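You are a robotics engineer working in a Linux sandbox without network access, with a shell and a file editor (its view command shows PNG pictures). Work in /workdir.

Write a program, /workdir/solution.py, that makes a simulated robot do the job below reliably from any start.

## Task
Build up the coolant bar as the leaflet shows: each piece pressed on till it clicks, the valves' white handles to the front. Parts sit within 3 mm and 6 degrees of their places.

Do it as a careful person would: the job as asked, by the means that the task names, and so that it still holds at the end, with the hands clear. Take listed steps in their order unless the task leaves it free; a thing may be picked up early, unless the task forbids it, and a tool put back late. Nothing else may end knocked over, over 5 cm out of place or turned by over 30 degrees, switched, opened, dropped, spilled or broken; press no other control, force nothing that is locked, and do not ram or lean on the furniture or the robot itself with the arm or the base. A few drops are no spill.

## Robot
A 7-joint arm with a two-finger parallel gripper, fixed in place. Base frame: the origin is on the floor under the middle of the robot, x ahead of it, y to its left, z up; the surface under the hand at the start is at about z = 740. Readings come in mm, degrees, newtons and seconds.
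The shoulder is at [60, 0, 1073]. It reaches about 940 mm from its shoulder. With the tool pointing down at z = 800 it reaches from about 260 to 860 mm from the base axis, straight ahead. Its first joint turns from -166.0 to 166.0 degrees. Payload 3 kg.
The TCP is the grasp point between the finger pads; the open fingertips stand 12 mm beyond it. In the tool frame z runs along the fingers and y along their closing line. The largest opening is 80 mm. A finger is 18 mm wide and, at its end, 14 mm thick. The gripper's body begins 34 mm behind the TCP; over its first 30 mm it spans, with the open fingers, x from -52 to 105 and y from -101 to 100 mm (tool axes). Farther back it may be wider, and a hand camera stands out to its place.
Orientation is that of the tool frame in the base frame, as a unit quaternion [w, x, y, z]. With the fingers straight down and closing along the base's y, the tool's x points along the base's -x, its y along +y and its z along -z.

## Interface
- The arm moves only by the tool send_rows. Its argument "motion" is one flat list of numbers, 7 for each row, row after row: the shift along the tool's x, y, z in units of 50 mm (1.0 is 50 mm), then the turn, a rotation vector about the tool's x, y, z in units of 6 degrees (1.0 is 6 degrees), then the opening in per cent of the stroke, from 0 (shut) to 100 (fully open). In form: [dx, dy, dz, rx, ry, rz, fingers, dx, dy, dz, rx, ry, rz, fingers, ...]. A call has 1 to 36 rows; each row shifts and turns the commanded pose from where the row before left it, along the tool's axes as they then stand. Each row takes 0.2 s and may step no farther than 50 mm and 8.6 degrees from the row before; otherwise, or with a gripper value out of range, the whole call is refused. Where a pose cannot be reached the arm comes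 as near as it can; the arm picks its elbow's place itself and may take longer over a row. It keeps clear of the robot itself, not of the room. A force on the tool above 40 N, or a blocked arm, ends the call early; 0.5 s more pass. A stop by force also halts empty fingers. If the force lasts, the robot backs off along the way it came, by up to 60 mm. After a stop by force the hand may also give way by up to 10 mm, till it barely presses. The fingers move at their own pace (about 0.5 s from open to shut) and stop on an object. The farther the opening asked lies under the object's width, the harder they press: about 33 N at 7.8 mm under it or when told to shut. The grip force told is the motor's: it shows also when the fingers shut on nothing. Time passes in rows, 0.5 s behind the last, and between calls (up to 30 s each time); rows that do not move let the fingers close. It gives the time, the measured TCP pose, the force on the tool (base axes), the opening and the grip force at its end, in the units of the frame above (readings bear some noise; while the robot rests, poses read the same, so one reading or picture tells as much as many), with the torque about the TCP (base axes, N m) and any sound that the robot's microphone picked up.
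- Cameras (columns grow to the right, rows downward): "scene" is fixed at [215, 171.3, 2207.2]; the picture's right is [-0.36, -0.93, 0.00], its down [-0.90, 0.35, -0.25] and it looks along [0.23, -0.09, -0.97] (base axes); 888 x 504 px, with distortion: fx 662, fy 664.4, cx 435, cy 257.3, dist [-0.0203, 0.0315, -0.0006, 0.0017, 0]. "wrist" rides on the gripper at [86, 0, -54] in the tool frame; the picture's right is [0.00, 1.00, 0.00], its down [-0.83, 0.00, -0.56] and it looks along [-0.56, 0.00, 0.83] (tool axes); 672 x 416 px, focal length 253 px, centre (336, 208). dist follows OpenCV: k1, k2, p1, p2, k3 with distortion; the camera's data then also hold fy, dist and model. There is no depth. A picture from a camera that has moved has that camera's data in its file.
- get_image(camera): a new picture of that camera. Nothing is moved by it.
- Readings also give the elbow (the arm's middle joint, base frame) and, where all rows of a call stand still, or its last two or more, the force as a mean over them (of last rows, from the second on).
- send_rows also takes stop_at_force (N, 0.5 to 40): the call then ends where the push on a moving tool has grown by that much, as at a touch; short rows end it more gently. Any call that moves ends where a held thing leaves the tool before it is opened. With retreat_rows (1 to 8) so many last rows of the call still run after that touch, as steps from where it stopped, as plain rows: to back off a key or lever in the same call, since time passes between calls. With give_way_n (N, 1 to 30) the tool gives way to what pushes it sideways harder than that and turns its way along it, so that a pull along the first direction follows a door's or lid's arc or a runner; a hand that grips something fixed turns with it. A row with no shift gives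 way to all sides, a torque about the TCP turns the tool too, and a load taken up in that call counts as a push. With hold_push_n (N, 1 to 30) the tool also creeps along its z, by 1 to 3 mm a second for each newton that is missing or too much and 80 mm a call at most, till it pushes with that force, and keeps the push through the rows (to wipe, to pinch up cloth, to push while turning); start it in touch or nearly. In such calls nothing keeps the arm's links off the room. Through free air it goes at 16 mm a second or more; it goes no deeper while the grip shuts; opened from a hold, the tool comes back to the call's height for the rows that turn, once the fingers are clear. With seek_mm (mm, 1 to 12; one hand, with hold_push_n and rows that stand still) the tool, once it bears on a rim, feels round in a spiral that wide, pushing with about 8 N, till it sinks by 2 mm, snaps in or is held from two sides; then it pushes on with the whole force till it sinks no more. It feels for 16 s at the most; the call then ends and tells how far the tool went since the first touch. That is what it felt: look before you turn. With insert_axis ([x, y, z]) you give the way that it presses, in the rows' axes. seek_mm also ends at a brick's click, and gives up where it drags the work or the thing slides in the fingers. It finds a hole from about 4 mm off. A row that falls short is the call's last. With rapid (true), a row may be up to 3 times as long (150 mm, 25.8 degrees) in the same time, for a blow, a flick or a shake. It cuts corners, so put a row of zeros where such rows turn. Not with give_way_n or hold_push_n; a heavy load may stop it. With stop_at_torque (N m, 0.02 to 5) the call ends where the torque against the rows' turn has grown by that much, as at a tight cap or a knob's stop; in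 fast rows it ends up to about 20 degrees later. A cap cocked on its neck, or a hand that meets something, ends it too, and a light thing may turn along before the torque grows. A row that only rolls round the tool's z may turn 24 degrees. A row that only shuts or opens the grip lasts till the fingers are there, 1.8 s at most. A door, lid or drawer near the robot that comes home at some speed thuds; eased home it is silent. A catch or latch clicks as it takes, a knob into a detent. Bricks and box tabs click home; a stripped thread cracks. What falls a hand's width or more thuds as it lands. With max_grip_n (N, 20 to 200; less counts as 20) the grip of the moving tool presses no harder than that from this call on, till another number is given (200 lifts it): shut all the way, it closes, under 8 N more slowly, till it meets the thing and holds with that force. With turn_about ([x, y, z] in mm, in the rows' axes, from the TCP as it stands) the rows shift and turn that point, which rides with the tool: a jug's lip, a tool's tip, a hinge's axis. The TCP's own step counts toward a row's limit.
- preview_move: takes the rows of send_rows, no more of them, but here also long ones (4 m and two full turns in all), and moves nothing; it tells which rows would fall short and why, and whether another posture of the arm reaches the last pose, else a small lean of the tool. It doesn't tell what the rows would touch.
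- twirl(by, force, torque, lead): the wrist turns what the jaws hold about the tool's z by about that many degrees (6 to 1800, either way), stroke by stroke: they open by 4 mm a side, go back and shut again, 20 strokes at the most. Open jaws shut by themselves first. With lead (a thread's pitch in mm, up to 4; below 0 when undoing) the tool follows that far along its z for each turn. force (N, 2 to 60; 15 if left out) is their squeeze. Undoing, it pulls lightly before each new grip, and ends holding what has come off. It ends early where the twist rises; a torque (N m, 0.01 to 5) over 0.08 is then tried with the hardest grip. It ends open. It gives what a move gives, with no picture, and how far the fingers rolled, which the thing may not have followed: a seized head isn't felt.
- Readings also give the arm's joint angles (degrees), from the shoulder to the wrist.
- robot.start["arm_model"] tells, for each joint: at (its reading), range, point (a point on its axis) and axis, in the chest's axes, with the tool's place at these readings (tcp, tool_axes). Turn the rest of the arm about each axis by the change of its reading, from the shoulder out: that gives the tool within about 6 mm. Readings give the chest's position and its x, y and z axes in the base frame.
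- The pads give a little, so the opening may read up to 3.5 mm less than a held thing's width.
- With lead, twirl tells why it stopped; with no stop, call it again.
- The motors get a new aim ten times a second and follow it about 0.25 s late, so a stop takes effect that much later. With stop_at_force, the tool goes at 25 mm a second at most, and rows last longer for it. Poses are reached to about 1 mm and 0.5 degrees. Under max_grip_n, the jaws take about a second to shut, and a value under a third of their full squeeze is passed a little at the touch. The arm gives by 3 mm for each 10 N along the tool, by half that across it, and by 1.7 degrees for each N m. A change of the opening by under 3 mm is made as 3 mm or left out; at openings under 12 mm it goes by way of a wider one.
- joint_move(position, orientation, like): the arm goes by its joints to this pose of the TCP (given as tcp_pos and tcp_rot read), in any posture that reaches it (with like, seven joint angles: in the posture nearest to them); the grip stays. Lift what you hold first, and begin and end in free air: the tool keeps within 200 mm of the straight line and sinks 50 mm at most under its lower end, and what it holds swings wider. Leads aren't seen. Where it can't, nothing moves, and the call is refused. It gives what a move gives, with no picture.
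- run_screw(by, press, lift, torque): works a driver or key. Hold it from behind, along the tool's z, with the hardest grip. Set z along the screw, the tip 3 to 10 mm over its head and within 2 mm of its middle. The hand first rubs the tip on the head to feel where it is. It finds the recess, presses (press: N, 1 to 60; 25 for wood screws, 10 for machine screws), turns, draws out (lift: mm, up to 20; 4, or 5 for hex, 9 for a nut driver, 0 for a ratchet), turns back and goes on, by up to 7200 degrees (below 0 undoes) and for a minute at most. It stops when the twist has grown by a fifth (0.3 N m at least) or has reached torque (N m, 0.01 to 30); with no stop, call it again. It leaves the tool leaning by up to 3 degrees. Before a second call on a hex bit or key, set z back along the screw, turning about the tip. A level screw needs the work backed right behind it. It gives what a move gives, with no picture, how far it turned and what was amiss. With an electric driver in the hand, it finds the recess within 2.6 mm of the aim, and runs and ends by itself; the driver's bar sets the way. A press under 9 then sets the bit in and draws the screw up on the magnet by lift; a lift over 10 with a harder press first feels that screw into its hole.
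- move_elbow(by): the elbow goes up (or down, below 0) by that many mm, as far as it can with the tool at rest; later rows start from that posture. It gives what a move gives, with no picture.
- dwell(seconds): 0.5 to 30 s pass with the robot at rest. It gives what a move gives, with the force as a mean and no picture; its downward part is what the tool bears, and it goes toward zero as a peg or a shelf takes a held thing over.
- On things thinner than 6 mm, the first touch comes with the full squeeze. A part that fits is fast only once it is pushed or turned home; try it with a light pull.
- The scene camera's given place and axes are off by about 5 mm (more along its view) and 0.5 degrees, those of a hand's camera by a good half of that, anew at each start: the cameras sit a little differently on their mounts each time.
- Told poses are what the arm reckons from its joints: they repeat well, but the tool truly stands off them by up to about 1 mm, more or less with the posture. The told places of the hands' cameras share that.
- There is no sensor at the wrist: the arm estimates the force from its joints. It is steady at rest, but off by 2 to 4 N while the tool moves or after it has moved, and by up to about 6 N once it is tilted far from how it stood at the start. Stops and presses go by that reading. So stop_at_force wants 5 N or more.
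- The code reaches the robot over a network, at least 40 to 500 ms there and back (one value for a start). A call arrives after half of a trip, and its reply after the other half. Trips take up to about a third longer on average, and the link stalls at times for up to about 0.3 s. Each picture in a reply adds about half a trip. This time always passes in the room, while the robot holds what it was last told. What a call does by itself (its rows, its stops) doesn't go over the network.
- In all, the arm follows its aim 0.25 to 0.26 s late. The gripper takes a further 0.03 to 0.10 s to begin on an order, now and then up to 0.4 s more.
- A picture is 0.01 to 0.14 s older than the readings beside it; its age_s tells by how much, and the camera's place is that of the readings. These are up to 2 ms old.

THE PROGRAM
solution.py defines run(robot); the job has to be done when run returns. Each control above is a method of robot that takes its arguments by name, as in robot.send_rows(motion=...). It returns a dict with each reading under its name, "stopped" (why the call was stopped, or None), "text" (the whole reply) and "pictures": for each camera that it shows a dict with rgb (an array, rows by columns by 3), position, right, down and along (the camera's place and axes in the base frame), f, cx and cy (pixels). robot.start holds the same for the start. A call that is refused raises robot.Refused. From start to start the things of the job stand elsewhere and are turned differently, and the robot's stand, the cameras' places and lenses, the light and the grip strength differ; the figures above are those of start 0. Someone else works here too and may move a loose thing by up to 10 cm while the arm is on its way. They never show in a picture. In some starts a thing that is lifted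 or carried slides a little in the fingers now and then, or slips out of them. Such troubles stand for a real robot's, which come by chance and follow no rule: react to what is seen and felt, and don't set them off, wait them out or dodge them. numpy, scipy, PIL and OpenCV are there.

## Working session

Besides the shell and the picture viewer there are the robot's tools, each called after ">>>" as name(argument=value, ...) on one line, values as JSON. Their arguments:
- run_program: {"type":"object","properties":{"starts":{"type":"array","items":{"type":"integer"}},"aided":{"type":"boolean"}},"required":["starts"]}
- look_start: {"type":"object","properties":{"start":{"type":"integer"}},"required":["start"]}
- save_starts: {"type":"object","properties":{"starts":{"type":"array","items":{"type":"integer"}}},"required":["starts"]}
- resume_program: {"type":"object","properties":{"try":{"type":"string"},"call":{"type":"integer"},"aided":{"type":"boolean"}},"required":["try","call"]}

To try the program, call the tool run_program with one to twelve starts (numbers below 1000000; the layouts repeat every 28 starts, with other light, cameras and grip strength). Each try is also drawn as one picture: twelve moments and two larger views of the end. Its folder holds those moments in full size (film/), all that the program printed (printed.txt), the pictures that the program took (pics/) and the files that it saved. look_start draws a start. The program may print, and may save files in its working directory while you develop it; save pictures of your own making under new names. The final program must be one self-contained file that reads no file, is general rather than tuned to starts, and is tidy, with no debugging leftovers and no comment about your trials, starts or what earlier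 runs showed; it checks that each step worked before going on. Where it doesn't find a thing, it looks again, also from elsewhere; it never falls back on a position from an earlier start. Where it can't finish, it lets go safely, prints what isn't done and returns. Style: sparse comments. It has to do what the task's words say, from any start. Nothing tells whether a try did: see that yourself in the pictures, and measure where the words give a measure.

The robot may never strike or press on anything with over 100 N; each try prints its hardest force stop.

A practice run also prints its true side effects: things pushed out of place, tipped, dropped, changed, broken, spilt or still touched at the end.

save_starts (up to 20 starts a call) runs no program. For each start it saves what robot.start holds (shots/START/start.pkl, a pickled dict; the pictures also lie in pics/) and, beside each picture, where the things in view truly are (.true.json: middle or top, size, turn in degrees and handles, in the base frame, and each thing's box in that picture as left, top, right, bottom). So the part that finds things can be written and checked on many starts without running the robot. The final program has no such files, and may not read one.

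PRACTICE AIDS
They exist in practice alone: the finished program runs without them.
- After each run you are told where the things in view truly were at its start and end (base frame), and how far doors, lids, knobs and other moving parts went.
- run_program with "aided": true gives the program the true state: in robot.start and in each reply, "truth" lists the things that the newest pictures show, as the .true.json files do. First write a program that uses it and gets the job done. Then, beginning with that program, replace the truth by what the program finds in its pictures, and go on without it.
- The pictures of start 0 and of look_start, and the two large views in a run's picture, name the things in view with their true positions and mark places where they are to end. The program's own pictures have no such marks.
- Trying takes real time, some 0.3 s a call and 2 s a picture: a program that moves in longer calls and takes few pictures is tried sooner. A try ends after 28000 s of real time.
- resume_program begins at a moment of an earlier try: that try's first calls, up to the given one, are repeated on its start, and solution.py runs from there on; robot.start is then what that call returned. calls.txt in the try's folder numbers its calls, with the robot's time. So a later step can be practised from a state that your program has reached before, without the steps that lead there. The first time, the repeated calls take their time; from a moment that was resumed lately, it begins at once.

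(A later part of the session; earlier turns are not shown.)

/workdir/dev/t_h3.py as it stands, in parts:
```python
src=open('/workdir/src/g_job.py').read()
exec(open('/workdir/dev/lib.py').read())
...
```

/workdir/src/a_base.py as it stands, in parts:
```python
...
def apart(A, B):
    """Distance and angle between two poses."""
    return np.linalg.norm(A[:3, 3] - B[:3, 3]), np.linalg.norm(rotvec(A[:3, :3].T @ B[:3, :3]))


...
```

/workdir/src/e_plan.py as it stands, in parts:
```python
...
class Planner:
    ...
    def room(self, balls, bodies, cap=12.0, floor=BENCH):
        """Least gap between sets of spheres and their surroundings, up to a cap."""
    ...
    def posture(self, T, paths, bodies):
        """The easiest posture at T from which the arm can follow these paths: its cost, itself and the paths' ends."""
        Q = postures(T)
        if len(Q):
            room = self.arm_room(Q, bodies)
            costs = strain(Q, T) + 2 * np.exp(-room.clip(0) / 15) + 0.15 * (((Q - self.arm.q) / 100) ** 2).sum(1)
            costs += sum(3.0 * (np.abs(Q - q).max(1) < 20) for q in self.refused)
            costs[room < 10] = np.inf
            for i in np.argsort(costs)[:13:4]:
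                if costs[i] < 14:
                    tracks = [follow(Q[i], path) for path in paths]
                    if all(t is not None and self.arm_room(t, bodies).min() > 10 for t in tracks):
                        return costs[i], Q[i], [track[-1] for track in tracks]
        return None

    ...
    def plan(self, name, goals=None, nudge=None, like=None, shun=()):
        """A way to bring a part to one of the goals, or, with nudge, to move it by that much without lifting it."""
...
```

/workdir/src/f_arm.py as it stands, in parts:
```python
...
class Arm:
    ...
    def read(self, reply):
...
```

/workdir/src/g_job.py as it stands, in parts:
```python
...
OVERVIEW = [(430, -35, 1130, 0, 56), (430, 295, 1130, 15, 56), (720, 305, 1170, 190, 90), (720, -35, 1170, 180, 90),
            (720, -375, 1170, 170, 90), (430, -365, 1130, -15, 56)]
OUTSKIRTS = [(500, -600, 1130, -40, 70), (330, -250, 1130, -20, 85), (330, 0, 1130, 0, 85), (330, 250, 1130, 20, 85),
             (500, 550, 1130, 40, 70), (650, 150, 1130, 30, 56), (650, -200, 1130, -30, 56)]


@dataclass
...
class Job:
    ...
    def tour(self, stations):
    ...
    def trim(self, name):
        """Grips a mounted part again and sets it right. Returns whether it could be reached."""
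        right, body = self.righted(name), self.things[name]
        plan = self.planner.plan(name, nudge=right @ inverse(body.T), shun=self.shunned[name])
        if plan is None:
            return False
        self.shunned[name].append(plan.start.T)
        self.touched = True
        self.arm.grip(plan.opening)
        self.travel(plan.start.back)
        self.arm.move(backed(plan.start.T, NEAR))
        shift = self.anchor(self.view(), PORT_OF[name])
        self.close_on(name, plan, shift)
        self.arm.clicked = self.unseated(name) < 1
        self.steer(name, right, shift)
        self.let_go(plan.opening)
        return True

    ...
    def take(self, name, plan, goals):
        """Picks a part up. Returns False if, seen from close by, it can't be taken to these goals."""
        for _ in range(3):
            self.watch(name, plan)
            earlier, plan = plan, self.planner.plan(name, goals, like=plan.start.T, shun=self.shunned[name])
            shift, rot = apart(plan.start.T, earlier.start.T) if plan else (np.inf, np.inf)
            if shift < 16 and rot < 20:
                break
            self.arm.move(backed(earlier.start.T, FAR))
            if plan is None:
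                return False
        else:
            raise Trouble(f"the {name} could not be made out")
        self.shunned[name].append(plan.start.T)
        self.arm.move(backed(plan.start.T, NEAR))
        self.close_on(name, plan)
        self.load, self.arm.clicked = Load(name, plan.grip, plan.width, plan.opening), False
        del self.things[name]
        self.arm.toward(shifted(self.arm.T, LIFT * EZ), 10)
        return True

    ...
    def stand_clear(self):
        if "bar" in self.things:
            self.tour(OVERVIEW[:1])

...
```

```bash
cd /workdir; python3 - <<'EOF'
def sub(p,old,new):
    s=open(p).read(); assert s.count(old)==1,(p,old,s.count(old)); open(p,'w').write(s.replace(old,new))
sub('src/e_plan.py','2 * np.exp(-room.clip(0) / 15)','5 * np.exp(-room.clip(0) / 12)')
sub('src/g_job.py','''shun=self.shunned[name])
            shift, rot = apart(plan.start.T, earlier.start.T) if plan else (np.inf, np.inf)
''','''shun=self.shunned[name])
            self.shunned[name].append(earlier.start.T)
            shift, rot = apart(plan.start.T, earlier.start.T) if plan else (np.inf, np.inf)
''')
sub('src/g_job.py','''could not be made out")
        self.shunned[name].append(plan.start.T)
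''','''could not be made out")
''')
sub('src/g_job.py','self.tour(OVERVIEW[:1])','self.tour([REST])')
sub('src/g_job.py','''(650, -200, 1130, -30, 56)]
''','''(650, -200, 1130, -30, 56)]
REST = (380, 0, 1160, 0, 46)
''')
EOF
./mk.sh final; cat src/b_shapes.py src/c_vision.py
```

```text
2161 solution.py


# ---------------------------------------------------------------- shapes

UNSEEN, OTHER, WOOD, WHITE, BLACK, RED, GREEN, YELLOW, BLUE = range(9)


def lathe(*rings, sides=24):
    """Corners of a turned solid, from (height, radius) pairs."""
    return np.concatenate([level(np.arange(sides) * 360 / sides) * r + z * EZ for z, r in rings])


def block(x, y, *z):
    return corners((-x, x), (-y, y), z)


def blade(foot, tip, count=4):
    """Slices of a tapered blade, from its (half width, half thickness, height) at both ends."""
    sections = [block(*section) for section in np.linspace(foot, tip, count + 1)]
    return [np.r_[a, b] for a, b in zip(sections, sections[1:])]


class Shape:
    """Convex pieces, each a colour with its corners. Boxes and cylinders round them serve for clearances."""

    def __init__(self, pieces):
        self.pieces = pieces
        self.colour = pieces[0][0]
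        self.colours = np.array([colour for colour, _ in pieces])
        self.points = np.concatenate([V for _, V in pieces])
        ends = np.cumsum([len(V) for _, V in pieces])
        self.slices = [slice(a, b) for a, b in zip([0, *ends], ends)]
        low, high = (np.array([f(V, 0) for _, V in pieces]) for f in (np.min, np.max))
        self.centres, self.halves = (low + high) / 2, (high - low) / 2
        self.radii = self.halves[:, 0] * [len(V) > 16 for _, V in pieces]
        self.length = high[:, 2].max()
        self.middle = EZ * self.length / 2
        self.span = np.linalg.norm(self.points - self.middle, axis=1).max()

    def distances(self, points):
        """Signed distance of each point from each piece."""
        d = np.abs(points[..., None, :] - self.centres) - self.halves
        x, y, z = d[..., 0] + self.radii, d[..., 1] + self.radii, d[..., 2]
        side = np.hypot(np.maximum(x, 0), np.maximum(y, 0)) + np.minimum(np.maximum(x, y), 0) - self.radii
        return np.hypot(np.maximum(side, 0), np.maximum(z, 0)) + np.minimum(np.maximum(side, z), 0)


class Body:
    def __init__(self, shape, T):
        self.shape, self.T = shape, T

    @property
    def middle(self):
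        return apply(self.T, self.shape.middle)

    def distance(self, points):
        return self.shape.distances(apply(inverse(self.T), points)).min(-1)


# A part's origin is the mouth of its socket, and its z runs up the axis. A valve's handle is at -y.
SOCKET = lathe((0, 11.8), (2, 12.3), (5, 12.55), (8.5, 12.65), (12, 11.8), (15.7, 7.5))
BALL = lathe(*[(z, np.sqrt(9.3 ** 2 - z ** 2)) for z in (-7, -4.5, -2, 0, 2, 4.5, 6.6)])
SEAT, PERCH, PITCH = 5.2, 7.0, 21.5


def pipe(links):
    rises = [EZ * PITCH * i for i in range(links + 1)]
    pieces = [V + rise for rise in rises[:-1] for V in (SOCKET, lathe((15, 7.1), (22, 7.1)))]
    return Shape([(BLACK, V) for V in pieces + [BALL + rises[-1] + EZ * SEAT]])


def valve(colour):
    body = [SOCKET, lathe((8, 11.2), (38, 11.2), (39, 10.6)), lathe((36, 7.1), (44, 7.1)), BALL + EZ * (44.8 + SEAT)]
    stem = apply(pose(turn(EX, 90), 27.6 * EZ), lathe((10.5, 5), (16.5, 5), sides=8))
    handle = [corners((-3.1, 3.1), (-28.4, -16.5), (16.5, 38.8)), stem]
    return Shape([(colour, V) for V in body] + [(WHITE, V) for V in handle])


def nozzle(*pieces):
    return Shape([(BLUE, V) for V in (SOCKET * (1.025, 1.025, 1),) + pieces])


PARTS = {
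    "cap": Shape([(BLACK, SOCKET), (BLACK, lathe((10, 10.1), (22.7, 10.1), (23.7, 9)))]),
    "red valve": valve(RED), "green valve": valve(GREEN), "yellow valve": valve(YELLOW),
    "long pipe": pipe(6), "medium pipe": pipe(4), "short pipe": pipe(2),
    "jet": nozzle(*[lathe((z, 12.5 - z / 5), (z + 6, 11.3 - z / 5)) for z in range(14, 50, 6)]),
    "fan": nozzle(*blade((9.1, 4, 14), (21.6, 3.5, 42.5)), block(21.7, 3.5, 42.5, 46)),
    "rose": nozzle(lathe((14, 7.1), (23.1, 10.8)), lathe((23.1, 10.8), (29.4, 16.7), (37.8, 16.7))),
}

# The bar's origin is on the bench under its middle; x runs to the right and y to the back.
PORTS = {RED: -97.5, BLACK: -32.5, GREEN: 32.5, YELLOW: 97.5}
PORT_HEIGHT = 50.5
NUT = lathe((39.8, 15), (45.5, 15), sides=6) @ turn(EZ, 30)
BAR = Shape([(OTHER, block(125, 20, 0, 40)), (OTHER, block(148, 12.5, 0, 8)),
             (OTHER, corners((-11, 11), (20, 46), (9, 31)))]
            + [(colour, NUT + EX * x) for colour, x in PORTS.items()]
            + [(BLACK, V + EX * x) for x in PORTS.values()
               for V in (BALL + EZ * (PORT_HEIGHT + SEAT), lathe((46, 7.1), (50, 7.1)))])


def board(half, columns):
    pegs = [lathe((12, 8), (23, 8)) + (x, y, 0) for x in columns for y in (-40, 40)]
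    return Shape([(WHITE, V) for V in [block(half, 74.8, 0, 12)] + pegs])


BOARDS = {"pipe board": board(99.8, (-65, 0, 65)), "valve board": board(69.8, (-38, 38))}

CAMERA = rigid(pose(np.array([[0, 1, 0], [-0.8267, 0, -0.5627], [-0.5627, 0, 0.8267]]).T, (86, 0, -54)))


def fingers(width):
    """Convex pieces of both fingers, in the tool's frame."""
    tip = corners((-9, 9), (0, 14), (-6, 12.5))
    shank = np.r_[corners((-9, 9), (4, 17), (-4,)), corners((-10.5, 10.5), (12, 27), (-24, -36))]
    root = corners((-10.5, 10.5), (0, 27), (-25, -36))
    return [(V + EY * width / 2) * (1, side, 1) for side in (1, -1) for V in (tip, shank, root)]


# ---------------------------------------------------------------- pictures

def chroma(rgb):
    logs = np.log(cv2.GaussianBlur(rgb.astype(np.float32), (0, 0), 0.8) + 3)
    return logs[..., 0] - logs[..., 1], logs[..., 1] - logs[..., 2], logs.mean(-1)


def paint(canvas, outlines, value=1):
    for uv in outlines:
        corners16 = np.round(np.clip(uv, -2000, 3000) * 16).astype(np.int32)
        cv2.fillConvexPoly(canvas, cv2.convexHull(corners16), value, shift=4)
    return canvas


def grown(mask, radius):
    disc = cv2.getStructuringElement(cv2.MORPH_ELLIPSE, (2 * radius + 1,) * 2)
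    return cv2.dilate(mask.astype(np.uint8), disc) > 0


def sample(image, uv, smooth=True):
    uv = np.clip(uv, -9, 9999).astype(np.float32)
    return cv2.remap(image, uv, None, cv2.INTER_LINEAR if smooth else cv2.INTER_NEAREST)


class Lens:
    """What is learned about the hand camera: its colour cast and how it sits on its mount."""

    def __init__(self, rgb):
        a, b, light = chroma(rgb)
        wood = (a > 0.05) & (b > 0.1)
        self.light = np.median(light[wood])
        grey = (light > self.light) & (a < 0.02) & (np.abs(b) < 0.09)
        self.cast = (np.median(a[grey]), np.median(b[grey])) if grey.sum() > 500 else (-0.13, -0.02)
        self.error = np.zeros(6)

    def classify(self, rgb):
        a, b, light = chroma(rgb)
        a, b = a - self.cast[0], b - self.cast[1]
        wood = (a > 0.16) & (b > 0.12) & (a < 0.55) & (b < 0.45)
        light -= np.median(light[wood]) if wood.mean() > 0.1 else self.light
        grey = (a > -0.3) & (np.abs(b - a) < 0.3) & (a + b < np.interp(light, (-1.2, -0.8, -0.2), (0.75, 0.35, 0.26)))
        black = grey & (light < -0.27)
        glints = ~grown(~grown(black, 3), 3) & grey & (light < 0.15)
        blue, sheen = (b < -0.28) & (a < -0.12) & (a + b < -0.58), (b < -0.1) & (b - a < -0.08)
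        tests = {RED: (a > 0.5) & (a - b > 0.42), GREEN: (a < -0.14) & (b > 0.14) & (b - a > 0.42),
                 YELLOW: (b > 0.4) & (b - a > 0.32), BLUE: ndimage.binary_dilation(blue, iterations=40, mask=sheen),
                 BLACK: black | glints, WHITE: grey, WOOD: (a > 0.08) & (b > 0.05) & (a + b < 0.9)}
        return np.select(list(tests.values()), list(tests), OTHER).astype(np.uint8)


class View:
    """A picture of the hand camera."""

    def __init__(self, picture, width, lens):
        self.lens, self.width, self.shift = lens, width, np.zeros(3)
        axes = np.array([picture[key] for key in ("right", "down", "along")]).T
        self.told = rigid(pose(axes, picture["position"]))
        self.f, self.centre = picture["f"], np.array([picture["cx"], picture["cy"]]) - 0.5
        self.rgb = cv2.GaussianBlur(picture["rgb"].astype(np.float32), (0, 0), 0.6)
        self.colours = lens.classify(picture["rgb"])
        self.update()
        self.mask_hand()

    @property
    def tool(self):
        return shifted(self.told @ inverse(CAMERA), self.shift)

    def mask_hand(self):
        hand = self.paint([apply(self.tool, V) for V in fingers(self.width)])
        self.labels = np.where(grown(hand, 4 if self.lens.error.any() else 12), UNSEEN, self.colours).astype(np.uint8)
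        self.labels[-14:] = UNSEEN

    def update(self):
        self.T = shifted(self.told @ twist(self.lens.error), self.shift)
        self.eye = self.T[:3, 3]
        self.matrix = np.diag([self.f, self.f, 1]) @ inverse(self.T)[:3]

    def project(self, points):
        P = self.matrix[:, :3] @ points.reshape(-1, 3).T + self.matrix[:, 3:]
        uv = P[:2] / np.maximum(P[2], 1.0) + self.centre[:, None]
        return cv2.transpose(uv).reshape(points.shape[:-1] + (2,))

    def shows(self, point, margin=0):
        uv = self.project(point)
        return ((uv > -margin) & (uv < np.array(self.colours.shape[::-1]) + margin)).all(-1)

    def at(self, points):
        """Colour classes where these points fall."""
        return sample(self.labels, self.project(points), False)

    def paint(self, pieces):
        ahead = [X for X in pieces if ((X - self.eye) @ self.T[:3, 2]).max() > 20]
        return paint(np.zeros(self.colours.shape, np.uint8), [self.project(X) for X in ahead]) > 0

    def silhouette(self, body, colour=None):
        return self.paint([apply(body.T, V) for c, V in body.shape.pieces if colour in (None, c)])

    def clutter(self, point, span, colours, others):
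        """Where, round a point, other things stand before it or have one of these colours."""
        pieces, ray = [], unit(point - self.eye)
        for other in others:
            shape = other.shape
            offsets = apply(other.T, shape.centres) - self.eye
            along = offsets @ ray
            aside = np.linalg.norm(offsets - along[:, None] * ray, axis=1) - np.linalg.norm(shape.halves, axis=1)
            close = aside < (span + 15) * along / np.linalg.norm(point - self.eye)
            if close.any():
                seen, eye = apply(inverse(other.T), np.array([point, self.eye]))
                nearest = np.clip(seen, shape.centres - shape.halves, shape.centres + shape.halves)
                hides = (((eye - nearest) * (seen - nearest)).sum(1) <= 0) | np.isin(shape.colours, colours)
                pieces += [apply(other.T, shape.pieces[i][1]) for i in np.flatnonzero(close & hides)]
        return self.paint(pieces)


def outline(view, body):
    """Points along a body's outline: place, pixel, outward normal and colour."""
    shape = body.shape
    X = apply(body.T, shape.points)
    uv, depth = view.project(X).astype(np.float32), (X - view.eye) @ view.T[:3, 2]
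    drawn = [(c, s) for c, s in zip(shape.colours, shape.slices) if c != OTHER and depth[s].min() > 15]
    if not drawn:
        return X[:0], uv[:0], uv[:0], shape.colours[:0]
    hulls = [cv2.convexHull(uv[s], returnPoints=False)[:, 0] + s.start for _, s in drawn]
    sizes = np.array([len(hull) for hull in hulls])
    firsts = np.cumsum(sizes) - sizes
    tails = np.concatenate(hulls)
    heads = np.roll(tails, -1)
    heads[firsts + sizes - 1] = tails[firsts]
    steps = uv[heads] - uv[tails]
    normals = unit(steps[:, ::-1] * (1, -1))
    lengths = np.hypot(*steps.T)
    run = np.cumsum(lengths)
    along = np.arange(0.5, run[-1], max(2.0, run[-1] / 500))
    side = np.searchsorted(run, along)
    t = ((run[side] - along) / lengths[side])[:, None]
    places, pixels = (A[tails[side]] * t + A[heads[side]] * (1 - t) for A in (X, uv))
    piece = np.searchsorted(firsts, side, "right") - 1
    colours, depths = np.array([c for c, _ in drawn]), np.array([depth[s].mean() for _, s in drawn])
    beyond = normals @ (pixels + normals[side]).T - (uv[tails] * normals).sum(1)[:, None]
    covers = (colours[:, None] == colours[piece]) | (depths[:, None] < depths[piece])
    keep = ~(covers & ~np.logical_or.reduceat(beyond > 0, firsts)).any(0)
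    return places[keep], pixels[keep], normals[side][keep], colours[piece][keep]


def edges(view, body, reach, hidden):
    """Outline points, how their pixels move with them, and how far outside them the picture's edge lies."""
    X, uv, normals, colours = outline(view, body)
    if not len(X):
        return X, X, np.zeros(0)
    offsets = np.arange(-reach - 4, reach + 4.1, 0.5)
    rays = uv[:, None] + offsets[:, None] * normals[:, None]
    labels = np.where(sample(hidden.view(np.uint8), rays, False), UNSEEN, sample(view.labels, rays, False))
    seen = (labels[:, np.abs(offsets) <= 2] != UNSEEN).all(1)
    X, rays, normals, labels, colours = X[seen], rays[seen], normals[seen], labels[seen], colours[seen]
    if not len(X):
        return X, X, np.zeros(0)
    inside = labels == colours[:, None]
    window = np.r_[np.full(6, 1 / 6), np.zeros(9)]
    outside = np.where(inside, 0.4 * (labels == WHITE), labels != UNSEEN)
    likely = np.minimum(ndimage.correlate1d(inside * 1.0, window, axis=1),
                        ndimage.correlate1d(outside, window[::-1], axis=1))
    rgb = np.sqrt(sample(view.rgb, rays) + 4)
    slope = np.linalg.norm(np.gradient(rgb, axis=1), axis=-1)
    crest = slope >= ndimage.maximum_filter1d(slope, 3, axis=1)
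    score = crest * (likely > 0.3) * np.sqrt(slope * likely) * (1 - 0.4 * (offsets / (reach + 0.5)) ** 2)
    best = 8 + score[:, 8:-8].argmax(1)
    index = np.arange(len(X))
    near = slope[index[:, None], best[:, None] + np.arange(-3, 4)]
    near = np.maximum(near - 0.6 * near[:, 3:4], 0) + 1e-9
    miss = np.where(score[index, best] > 0.25, offsets[best] + 0.5 * near @ np.arange(-3, 4) / near.sum(1), np.nan)
    P = (X - view.eye) @ view.T[:3, :3]
    gain = np.column_stack([normals, -(normals * P[:, :2]).sum(1) / P[:, 2]]) * view.f / P[:, 2:]
    return X, gain @ view.T[:3, :3].T, miss


def adjust(views, joints, others=(), reaches=(6, 4, 3, 2, 2), wobble=0.0, calibrate=False):
    """Fits outlines to the pictures, and returns for each body the share of its outline that lies on an edge.

    A joint is a list of bodies, a frame, and how far they may shift and turn together in that frame.
    With wobble the views may shift, and with calibrate the camera's seat is fitted too.
    """
    lens, first = views[0].lens, 6 + 3 * len(views)
    spread = np.concatenate([np.array([3, 3, 4, 0.4, 0.4, 0.4]) * calibrate, np.full(first - 6, wobble)]
                            + [s for _, _, s in joints]) + 1e-5
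    x = np.zeros(len(spread))
    if calibrate:
        x[:6] = lens.error
    if wobble:
        x[6:first] = np.concatenate([view.shift for view in views])
    begun = {body: body.T for bodies, _, _ in joints for body in bodies}
    movers = {body: [k for k, joint in enumerate(joints) if body in joint[0]] for body in begun}
    pairs = [(i, body, view.clutter(body.middle, body.shape.span, [body.shape.colour], set(others) - {body}))
             for body in begun for i, view in enumerate(views) if view.shows(body.middle, 150)]
    for reach in reaches:
        H, g = np.diag(spread ** -2), -x / spread ** 2
        counts = {body: np.zeros(2) for body in begun}
        for i, body, hidden in pairs:
            X, gain, miss = edges(views[i], body, reach, hidden)
            counts[body] += (np.abs(miss) < 1.2).sum(), len(miss)
            X, gain, miss = (a[np.isfinite(miss)] for a in (X, gain, miss))
            J = np.hstack([-levers(X, gain, views[i].T), -gain] + [levers(X, gain, joints[k][1]) for k in movers[body]])
            weight = 1 / (1 + (miss / (0.35 * reach)) ** 2)
            used = np.concatenate([np.r_[:6, 6 + 3 * i:9 + 3 * i]] + [first + 6 * k + np.r_[:6] for k in movers[body]])
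            swell, total = J.T @ weight, weight.sum() + 2  # blur and glare move a whole outline in or out
            H[np.ix_(used, used)] += J.T @ (J * weight[:, None]) - np.outer(swell, swell) / total
            g[used] += J.T @ (miss * weight) - swell * (miss @ weight) / total
        x += np.linalg.solve(H, g)
        if calibrate:
            lens.error = x[:6].copy()
        for i, view in enumerate(views):
            if wobble:
                view.shift = x[6 + 3 * i:9 + 3 * i].copy()
            view.update()
        moves = [frame @ twist(move) @ inverse(frame) for (_, frame, _), move in zip(joints, x[first:].reshape(-1, 6))]
        for body, T in begun.items():
            for k in reversed(movers[body]):
                T = moves[k] @ T
            body.T = rigid(T)
    return [on / max(seen, 25) for on, seen in counts.values()]


def levers(X, gain, frame):
    return np.hstack([gain @ frame[:3, :3], np.radians(np.cross(X - frame[:3, 3], gain) @ frame[:3, :3])])


def free(body, mm=8, degrees=20):
    return [body], pose(p=body.middle), np.repeat([mm, degrees], 3)


def flat(body, lift=0.3):
    return [body], pose(p=body.T[:3, 3]), np.array([8, 8, lift, 0, 0, 8])
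```

```bash
cd /workdir; cat src/d_scene.py
```

```text
# ---------------------------------------------------------------- finding things

CELL = 4.0
SUPPORTS = (BENCH, BENCH + 12)
RESTING = {"cap": (0, 90, 180), "valve": (0, 93), "pipe": (0, 90), "jet": (0, 105), "fan": (0, 104, 180),
           "rose": (0, 82, 180)}


def kind(name):
    return name.split()[-1]


def keyed(name):
    return kind(name) in ("valve", "fan")


def bench_heading(picture):
    """Roughly where the bench lies, from the fixed camera's picture."""
    radius, bearing = np.meshgrid(np.arange(250, 1100, 10.0), np.arange(-150, 150, 1.0))
    spots = level(bearing) * radius[..., None]
    P = (spots + BENCH * EZ - picture["position"]) @ np.array([picture[k] for k in ("right", "down", "along")]).T
    a, b, _ = chroma(sample(picture["rgb"], P[..., :2] / P[..., 2:] * picture["f"] + (picture["cx"], picture["cy"])))
    wood = ndimage.binary_opening((a > 0.09) & (b > 0.11), iterations=2)
    if wood.sum() < 300:
        return heading(np.asarray(picture["along"]))
    moments = cv2.moments(cv2.convexHull(spots[wood][:, :2].astype(np.float32)))
    return heading(np.array([moments["m10"], moments["m01"]]))


def laid(shape, R, spot, support):
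    """Pose of a shape with its middle over a spot and its lowest point on a support."""
    return pose(R, np.r_[spot[:2] - (R @ shape.middle)[:2], support - (shape.points @ R[2]).min()])


def resting(name, propped=False):
    """Orientations in which a part comes to rest, on its own or propped against something."""
    found = []
    for tilt in RESTING[kind(name)] + (25, 50, 72, 125, 150, 180) * propped:
        upright = tilt % 180 == 0
        spins = (17, 163) if kind(name) == "valve" and not upright else (0, 90) if name == "fan" and propped else (0,)
        yaws = np.arange(0, 360, 15) if not upright else (0, 60, 120) if name == "fan" else (0,)
        lie = turn(EX if name == "fan" else EY, tilt)
        found += [turn(EZ, yaw) @ lie @ turn(EZ, spin) for spin in spins for yaw in yaws]
    return np.array(found)


def probes(shape):
    """Points that fill a shape, and points just outside its sides and ends."""
    steps = np.arange(-26, 27, 2.5)
    grid = corners(steps, steps, np.arange(-6, shape.length + 7, 2.5))
    d = shape.distances(grid)[:, [colour == shape.colour for colour, _ in shape.pieces]].min(1)
    pick = np.random.default_rng(0).permutation
    return pick(grid[d < -1.5])[:90], pick(grid[(d > 4) & (d < 7)])[:70]


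PROBES = {name: probes(shape) for name, shape in PARTS.items()}


def heap(mask, height, face=None):
    """An obstacle over some cells: their distance map, its top, and a plane that it stays behind."""
    return ndimage.distance_transform_edt(~mask) * CELL - CELL, BENCH + height, face


def leaflet_face(spots):
    """The plane of the leaning leaflet, if these cells end toward the robot in an edge as long as its foot."""
    rim = cv2.approxPolyDP(cv2.convexHull(spots[:, :2].astype(np.float32)), 10, True)[:, 0]
    for a, b in zip(rim, np.roll(rim, 1, 0)):
        normal = level(heading(b - a) + 90)
        normal *= -np.sign(normal[:2] @ a)
        edge = (spots @ normal).max()
        if 370 < np.linalg.norm(b - a) < 460 and normal[:2] @ unit(a + b) < -0.8 and edge < normal[:2] @ a + 20:
            return np.r_[normal + 0.42 * EZ, -edge - 6 - 0.42 * BENCH] / np.hypot(1, 0.42)
    return None


class Scene:
    """What stands on the bench."""

    def __init__(self, bearing):
        self.centre_on(bearing)
        self.things = {}
        self.mounted = set()
        self.bench = np.ones(self.grid.shape[:2], bool)
        self.heaps = [heap(self.bench, 275)]

    def centre_on(self, bearing):
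        steps = np.arange(-860, 860, CELL)
        self.grid = np.stack(np.meshgrid(steps, steps, [0.0], indexing="ij"), -1)[:, :, 0] + 650 * level(bearing)

    def others(self, *names):
        return [body for name, body in self.things.items() if name not in names]

    def space(self, name):
        """For each cell, how far it is to the bench's edge or to anything but this part."""
        return ndimage.distance_transform_edt(self.bench & ~self.footprint(self.others(name), 0)) * CELL

    def cell(self, points):
        index = np.round((points[..., :2] - self.grid[0, 0, :2]) / CELL).astype(int)
        return tuple(np.moveaxis(np.clip(index, 0, len(self.grid) - 1), -1, 0))

    def plane(self, views, height):
        return np.array([view.at(self.grid + height * EZ) for view in views])

    def footprint(self, bodies, margin):
        canvas = np.zeros(self.bench.shape, np.uint8)
        for body in bodies:
            paint(canvas, [(apply(body.T, V) - self.grid[0, 0])[:, 1::-1] / CELL for _, V in body.shape.pieces])
        return grown(canvas, int(margin / CELL))

    def find_bar(self, views):
        labels = self.plane(views, BENCH + 45)
        seen = np.maximum((labels != UNSEEN).sum(0), 2)
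        votes = {c: ndimage.gaussian_filter((labels == c).sum(0) / seen, 2.0) for c in PORTS}
        spots = self.grid[votes[RED] > 0.08]
        yaws = np.arange(0, 360, 1.0)
        places = {c: spots[:, None] + level(yaws) * (x - PORTS[RED]) for c, x in PORTS.items()}
        scores = np.prod([votes[c][self.cell(places[c])] + 0.01 for c in PORTS], 0)
        if scores.size == 0 or scores.max() < 1e-4:
            return False
        i, k = np.unravel_index(scores.argmax(), scores.shape)
        bar = Body(BAR, pose(turn(EZ, yaws[k]), spots[i] - level(yaws[k]) * PORTS[RED] + BENCH * EZ))
        if adjust(views, [flat(bar, 0.5)], reaches=(8, 6, 4, 3, 2, 2), calibrate=True)[0] < 0.35:
            return False
        self.things["bar"] = bar
        return True

    def find_boards(self, views):
        top = self.plane(views, BENCH + 12)
        bare = (top == WOOD).any(0)
        white = (top == WHITE).sum(0) / np.maximum((top != UNSEEN).sum(0), 1)
        inner = np.where(bare, -1.0, white) * ~self.footprint([self.things["bar"]], 4)
        outer = (self.plane(views, BENCH) == WOOD).any(0) * 1.0
        inner, outer = (image[::2, ::2].astype(np.float32) for image in (inner, outer))
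        window = corners(*[np.arange(-18, 19) * 2 * CELL] * 2, (0,))
        for name, shape in BOARDS.items():
            self.things.pop(name, None)
            scores = []
            for yaw in range(0, 180, 4):
                d = (np.abs(window @ turn(EZ, yaw))[:, :2] - shape.halves[0, :2]).max(1).reshape(37, 37)
                fill, rim = d < -3, (d > 3) & (d < 16)
                score = cv2.filter2D(inner, -1, fill / fill.sum()) + cv2.filter2D(outer, -1, rim / rim.sum())
                scores.append((score.max(), yaw, score.argmax()))
            score, yaw, index = max(scores)
            if score < 1.2:
                continue
            spot = self.grid[::2, ::2].reshape(-1, 3)[index] + BENCH * EZ
            tries = [Body(shape, pose(turn(EZ, yaw + quarter), spot)) for quarter in (0, 90)]
            shares = [adjust(views, [flat(body)], self.others(), (8, 6, 4, 2, 2)) for body in tries]
            self.things[name] = tries[int(np.argmax(shares))]
            inner[self.footprint([self.things[name]], 0)[::2, ::2]] = -1

    def find_heaps(self, views):
        """Marks the bench top, and on it whatever is neither part nor board: tall things and low ones."""
        labels = self.plane(views, BENCH)
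        bare = (labels == WOOD).any(0)
        regions, _ = ndimage.label(ndimage.binary_opening(bare, iterations=2))
        largest = regions == np.bincount(regions[regions > 0]).argmax()
        bare &= grown(largest, 4)
        self.bench = ~grown(paint(np.zeros(bare.shape, np.uint8), [np.argwhere(largest)[:, ::-1]]) == 0, 4)
        covered = ~bare & (labels != UNSEEN).any(0) & ~self.footprint(self.others(), 8)
        pale = ndimage.binary_closing((labels == WHITE).any(0), iterations=4)
        far = np.linalg.norm(self.grid, axis=-1) > 480
        tall = ndimage.binary_opening(covered & pale & far, np.ones((13, 13)))
        tall = ndimage.binary_fill_holes(ndimage.binary_dilation(tall, iterations=8, mask=covered))
        low = ndimage.binary_opening(covered & self.bench & ~tall, np.ones((2, 2)))
        regions, count = ndimage.label(tall & self.bench)
        self.bench &= ~tall & (np.linalg.norm(self.grid, axis=-1) < 1080)
        self.heaps = []
        for region in (regions == i + 1 for i in range(count)):
            face = leaflet_face(self.grid[region])
            if face is not None:
                self.heaps.append(heap(region, 275, face))
                tall &= ~grown(region, 6)
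        self.heaps += [heap(mask, height) for mask, height in ((tall, 275), (low, 22)) if mask.any()]

    def evidence(self, view, colour, point, others):
        """For each pixel: +1 if it shows the colour, -1 if it rules the colour out, else 0."""
        labels = view.labels
        weights = (labels == colour).astype(np.float32) - ((labels == WOOD) | (labels == WHITE))
        return weights * ~grown(view.clutter(point, 120, (BLACK, RED, GREEN, YELLOW, BLUE), others), 1)

    def clusters(self, views, colour, others):
        """Groups of bench cells over which the views agree on a colour."""
        hits = np.zeros(self.bench.shape, bool)
        for height in (752, 764, 778):
            labels = self.plane(views, height)
            yes, no = (labels == colour).sum(0), np.isin(labels, (WOOD, WHITE)).sum(0)
            hits |= (yes >= min(2, len(views))) & ((labels == WOOD).sum(0) <= yes // 3) & (no <= yes)
        fixed = [body for body in others if body.shape is BAR or body.shape.colour == colour]
        hits &= self.bench & ~self.footprint(fixed, 0)
        regions, count = ndimage.label(grown(hits, 2))
        groups = [self.grid[hits & (regions == i + 1)] for i in range(count)]
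        return sorted((spots for spots in groups if 6 <= len(spots) < 1500), key=len, reverse=True)[:12]

    def guesses(self, names, views, spots, weights, propped):
        """For each part, the resting poses that best fill what is seen over a group of cells."""
        low = np.r_[spots.min(0)[:2] - 20, BENCH]
        high = np.r_[spots.max(0)[:2] + 20, BENCH + 20 + max(PARTS[name].length for name in names)]
        axes = [np.arange(a, b, 2.5) for a, b in zip(low, high)]
        voxels = np.stack(np.meshgrid(*axes, indexing="ij"), -1)
        votes = np.array([sample(w, view.project(voxels).reshape(len(voxels), -1, 2), False)
                          for view, w in zip(views, weights)]).reshape((-1,) + voxels.shape[:3])
        field = np.pad((votes.sum(0) - (votes < 0).sum(0)) / np.maximum((votes != 0).sum(0), 2), 1, constant_values=-2)
        field = np.maximum(field, -1)

        def read(points):
            index = np.clip(np.round((points - low) / 2.5).astype(int) + 1, 0, np.array(field.shape) - 1)
            return field[index[..., 0], index[..., 1], index[..., 2]]

        for name in names:
            shape, (fill, rim) = PARTS[name], PROBES[name]
            poses, scores = [], []
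            for R, support in itertools.product(resting(name, propped), SUPPORTS):
                T = laid(shape, R, np.zeros(2), support)
                good = spots[read(spots + apply(T, shape.middle)) > -0.3]
                if len(good):
                    score = (read(good[:, None] + apply(T, fill)).mean(1)
                             - 0.5 * np.maximum(read(good[:, None] + apply(T, rim)), 0).mean(1))
                    poses.append(shifted(T, good[score.argmax()]))
                    scores.append(score.max())
            kept = []
            for i in np.argsort(scores)[::-1]:
                if scores[i] < max(-0.05, max(scores) - 0.4):
                    break
                body, upright = Body(shape, poses[i]), abs(poses[i][2, 2]) > 0.9
                if (upright or len(kept) < 5) and all(
                        angle(body.T[:3, 2], k.T[:3, 2]) > 25 or np.linalg.norm(body.middle - k.middle) > 15
                        for k in kept):
                    kept.append(body)
                    yield scores[i] + 0.1 * upright, name, Body(shape, poses[i])

    def pixels(self, body, views, weights, colour):
        """The evidence under a body's silhouette, and the pixels that it claims."""
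        gain, claimed = np.zeros(2), []
        for i, (view, w) in enumerate(zip(views, weights)):
            index = np.flatnonzero(view.silhouette(body, colour))
            values = w.ravel()[index]
            gain += (values > 0).sum(), (values < 0).sum()
            claimed.append(index[values > 0] + i * w.size)
        return gain, np.concatenate(claimed)

    def refine(self, name, body, views, others):
        adjust(views, [free(body)], others, (5, 4, 3))
        starts, fits = [body.T], []
        if keyed(name):
            spin(body, views)
            starts += [body.T] * int(apart(body.T, starts[0])[1] > 8)
        for T in starts:
            body.T = T
            fits.append((adjust(views, [free(body, 4, 12)], others, (4, 3, 2, 2))[0], body.T))
        share, body.T = max(fits, key=lambda fit: fit[0])
        return share

    def lengthened(self, name, pipes, views):
        """Guesses for a pipe, from those fitted so far that may only be a stretch of it."""
        shape = PARTS[name]
        for body, weights in list(pipes) if kind(name) == "pipe" else ():
            for back in np.arange(0, shape.length - body.shape.length + 1, PITCH):
                guess = Body(shape, shifted(body.T, -back * body.T[:3, 2]))
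                if not any(other.shape is shape and np.linalg.norm(other.T[:3, 3] - guess.T[:3, 3]) < 8
                           for other, _ in pipes):
                    (yes, no), _ = self.pixels(guess, views, weights, BLACK)
                    if yes > 3 * no:
                        yield 1.0, name, guess, weights

    def find_parts(self, names, views, near=None, propped=False):
        """Looks for parts of one colour, anywhere or near a point. Those that aren't seen are struck off."""
        colour, others = PARTS[names[0]].colour, self.others(*names)
        options = {name: [(0.0, None, np.zeros(0, int))] for name in names}
        guesses, pipes = [], []
        for spots in self.clusters(views, colour, others):
            if near is None or np.linalg.norm((spots - near)[:, :2], axis=1).min() < 30:
                weights = [self.evidence(view, colour, spots.mean(0) + (BENCH + 15) * EZ, others) for view in views]
                guesses += [guess + (weights,) for guess in self.guesses(names, views, spots, weights, propped)]
        for name in sorted(names, key=lambda name: PARTS[name].length):
            ranked = sorted((guess for guess in guesses if guess[1] == name), key=lambda guess: -guess[0])[:7]
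            if name in self.things:
                weights = [self.evidence(view, colour, self.things[name].middle, others) for view in views]
                ranked.insert(0, (1.0, name, Body(PARTS[name], self.things[name].T), weights))
            for score, _, body, weights in itertools.chain(ranked, self.lengthened(name, pipes, views)):
                if len(options[name]) > 3 and ranked[1:] and score < ranked[1][0] - 0.3:
                    continue
                share = self.refine(name, body, views, others)
                (yes, no), claimed = self.pixels(body, views, weights, colour)
                sunk = BENCH - apply(body.T, body.shape.points)[:, 2].min()
                if yes > 1.2 * no and share > 0.45 and -30 < sunk < 5:
                    favour = 1.3 if name == "cap" and body.T[2, 2] > 0.85 else 1
                    options[name].append(((yes - no) * share * favour, body, claimed))
                    pipes += [(body, weights)] * (kind(name) == "pipe")
        options = list(options.values())
        total = np.zeros([len(found) for found in options])
        for i, found in enumerate(options):
            total += np.expand_dims([o[0] for o in found], [a for a in range(len(names)) if a != i])
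            for k in range(i):
                shared = [[len(np.intersect1d(a[2], b[2], True)) for b in found] for a in options[k]]
                total -= 1.5 * np.expand_dims(shared, [a for a in range(len(names)) if a not in (i, k)])
        for name, found, choice in zip(names, options, np.unravel_index(total.argmax(), total.shape)):
            self.things.pop(name, None)
            if found[choice][1] is not None:
                self.things[name] = found[choice][1]

    def rested(self, name, T, eye=None):
        """The nearest pose in which a part rests by itself, on the same line of sight if an eye is given."""
        shape, up, ups = PARTS[name], T[2, :3], resting(name)[:, 2]
        if kind(name) != "valve":
            ups = ups @ turn(EZ, 180 * (up[1] < 0) if name == "fan" else heading(-up)).T
        R, middle = swing(T[:3, :3] @ ups[angle(ups, up).argmin()], EZ) @ T[:3, :3], apply(T, shape.middle)
        below = np.array([[*middle[:2], BENCH + 6]])
        on_board = any(self.things[n].distance(below)[0] < 0 for n in BOARDS if n in self.things)
        T = laid(shape, R, middle, SUPPORTS[on_board])
        ray = -EZ if eye is None else unit(middle - eye)
        return shifted(T, (apply(T, shape.middle) - middle)[2] * ray * (1, 1, 0) / min(ray[2], -0.5))

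    def find_close(self, name, views):
        """Fits a loose part again. Pictures from one side hardly show its height, so resting poses are favoured."""
        known, others = self.things[name], self.others(name)

        def fit(T, favour):
            body = Body(known.shape, T)
            return adjust(views, [flat(body, 0.1)], others)[0] + favour, body

        rest = self.rested(name, known.T)
        sure = np.linalg.norm(apply(rest - known.T, known.shape.points), axis=1).max() < 4
        fits = [fit(rest if sure else known.T, 0.15)]
        if fits[0][0] < 0.9:
            self.find_parts([name], views, known.middle)
            if name in self.things:
                T = self.things.pop(name).T
                fits += [fit(self.rested(name, T, views[-1].eye), 0.1), fit(T, 0)]
        share, body = max(fits, key=lambda found: found[0])
        if share > 0.55:
            self.things[name] = body

    def disturbed(self, view, point):
        """Whether a loose thing near a point is no longer where it was."""
        for name, body in self.things.items():
            if name == "bar" or name in self.mounted or np.linalg.norm(body.middle - point) > 130 + body.shape.span:
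                continue
            if name in BOARDS:
                top = corners(*[np.linspace(6 - half, half - 6, 12) for half in body.shape.halves[0, :2]], (12,))
                labels = view.at(apply(body.T, top)[None])
                gone, there = (labels == WOOD).sum(), (labels == WHITE).sum() / 6
            else:
                weights = self.evidence(view, body.shape.colour, body.middle, self.others(name))
                votes = sample(weights, view.project(apply(body.T, PROBES[name][0])[None]), False)
                gone, there = (votes < 0).sum() / 2, (votes > 0).sum()
            if gone > max(there, 12):
                return True
        return False

    def find_all(self, views):
        """Everything but the bar and what is mounted on it. Returns the parts that weren't found."""
        loose = [name for name in PARTS if name not in self.mounted]
        for name in loose:
            self.things.pop(name, None)
        self.find_boards(views)
        self.find_heaps(views)
        for colour in (RED, GREEN, YELLOW, BLUE, BLACK):
            names = [name for name in loose if PARTS[name].colour == colour]
            if names:
                self.find_parts(names, views)
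        for name in loose:
            body = self.things.get(name)
            if body is None:
                self.find_parts([name], views, propped=True)
            elif min(o.distance(apply(body.T, body.shape.points)).min() for o in self.others(name, *BOARDS)) < 15:
                self.find_parts([name], views, body.middle)
        self.find_heaps(views)
        return [name for name in loose if name not in self.things]


def filling(name, poses, views):
    """How well a part fills its colour in the pictures, at each of these poses."""
    colour, (fill, rim), scores = PARTS[name].colour, PROBES[name], np.zeros(len(poses))
    behind = [label for label in (WOOD, WHITE) if label not in PARTS[name].colours]
    for view in views:
        inner, outer = view.at(apply(poses, fill)), view.at(apply(poses, rim))
        scores += ((inner == colour) * 1.0 - np.isin(inner, behind)).mean(1) - 0.3 * (outer == colour).mean(1)
    return scores


def spin(body, views):
    """Turns a valve or the fan about its axis to where the pictures show its handle or blade."""
    shape = body.shape
    turns = body.T @ pose(turn(EZ, np.arange(0, 360, 6.0)))
    scores = np.zeros(len(turns))
    for view in views:
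        if shape.colour == BLUE:
            labels = view.at(apply(turns, corners((-15, -11, 11, 15), (0,), (36, 40, 43))))
            scores += ((labels == BLUE) * 1.0 - np.isin(labels, (WOOD, WHITE))).sum(1)
            continue
        inner = apply(turns, corners((-1.5, 1.5), (-26, -23, -20), (20, 24, 28, 32, 35)))
        rim = apply(turns, np.r_[corners((-3, 3), (-28.4,), (19, 25, 31, 37)),
                                 corners((-3, 3), (-25, -19), (16.5, 38.8))])
        core = view.silhouette(body, shape.colour)
        labels, over = view.at(inner), sample(core.view(np.uint8), view.project(inner), False) > 0
        facing = (turns[:, :3, 1] @ unit(body.middle - view.eye) > 0)[:, None]
        covering = facing * ((labels == WHITE) * 1.0 - (labels == shape.colour))
        scores += np.where(over, covering, -1.0 * (labels == WOOD)).sum(1)
        slope = np.hypot(*np.gradient(np.log(view.rgb.mean(-1) + 10)))
        contrast = (np.minimum(slope / 0.05, 1) - 0.5) * ~grown(core, 2) * (view.labels != UNSEEN)
        scores += 2 * sample(contrast.astype(np.float32), view.project(rim)).sum(1)
    body.T = turns[ndimage.gaussian_filter1d(scores, 2, mode="wrap").argmax()]
```

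```bash
cd /workdir; awk 'length>120{print FILENAME": "FNR}' solution.py; grep -n -i "truth\|pickle\|open(\|debug\|hook\|trial\|start [0-9]" solution.py; python3 -m pyflakes solution.py 2>&1 | head; cp solution.py dev/solution_031.py
```

```text
python3.13: No module named pyflakes
```

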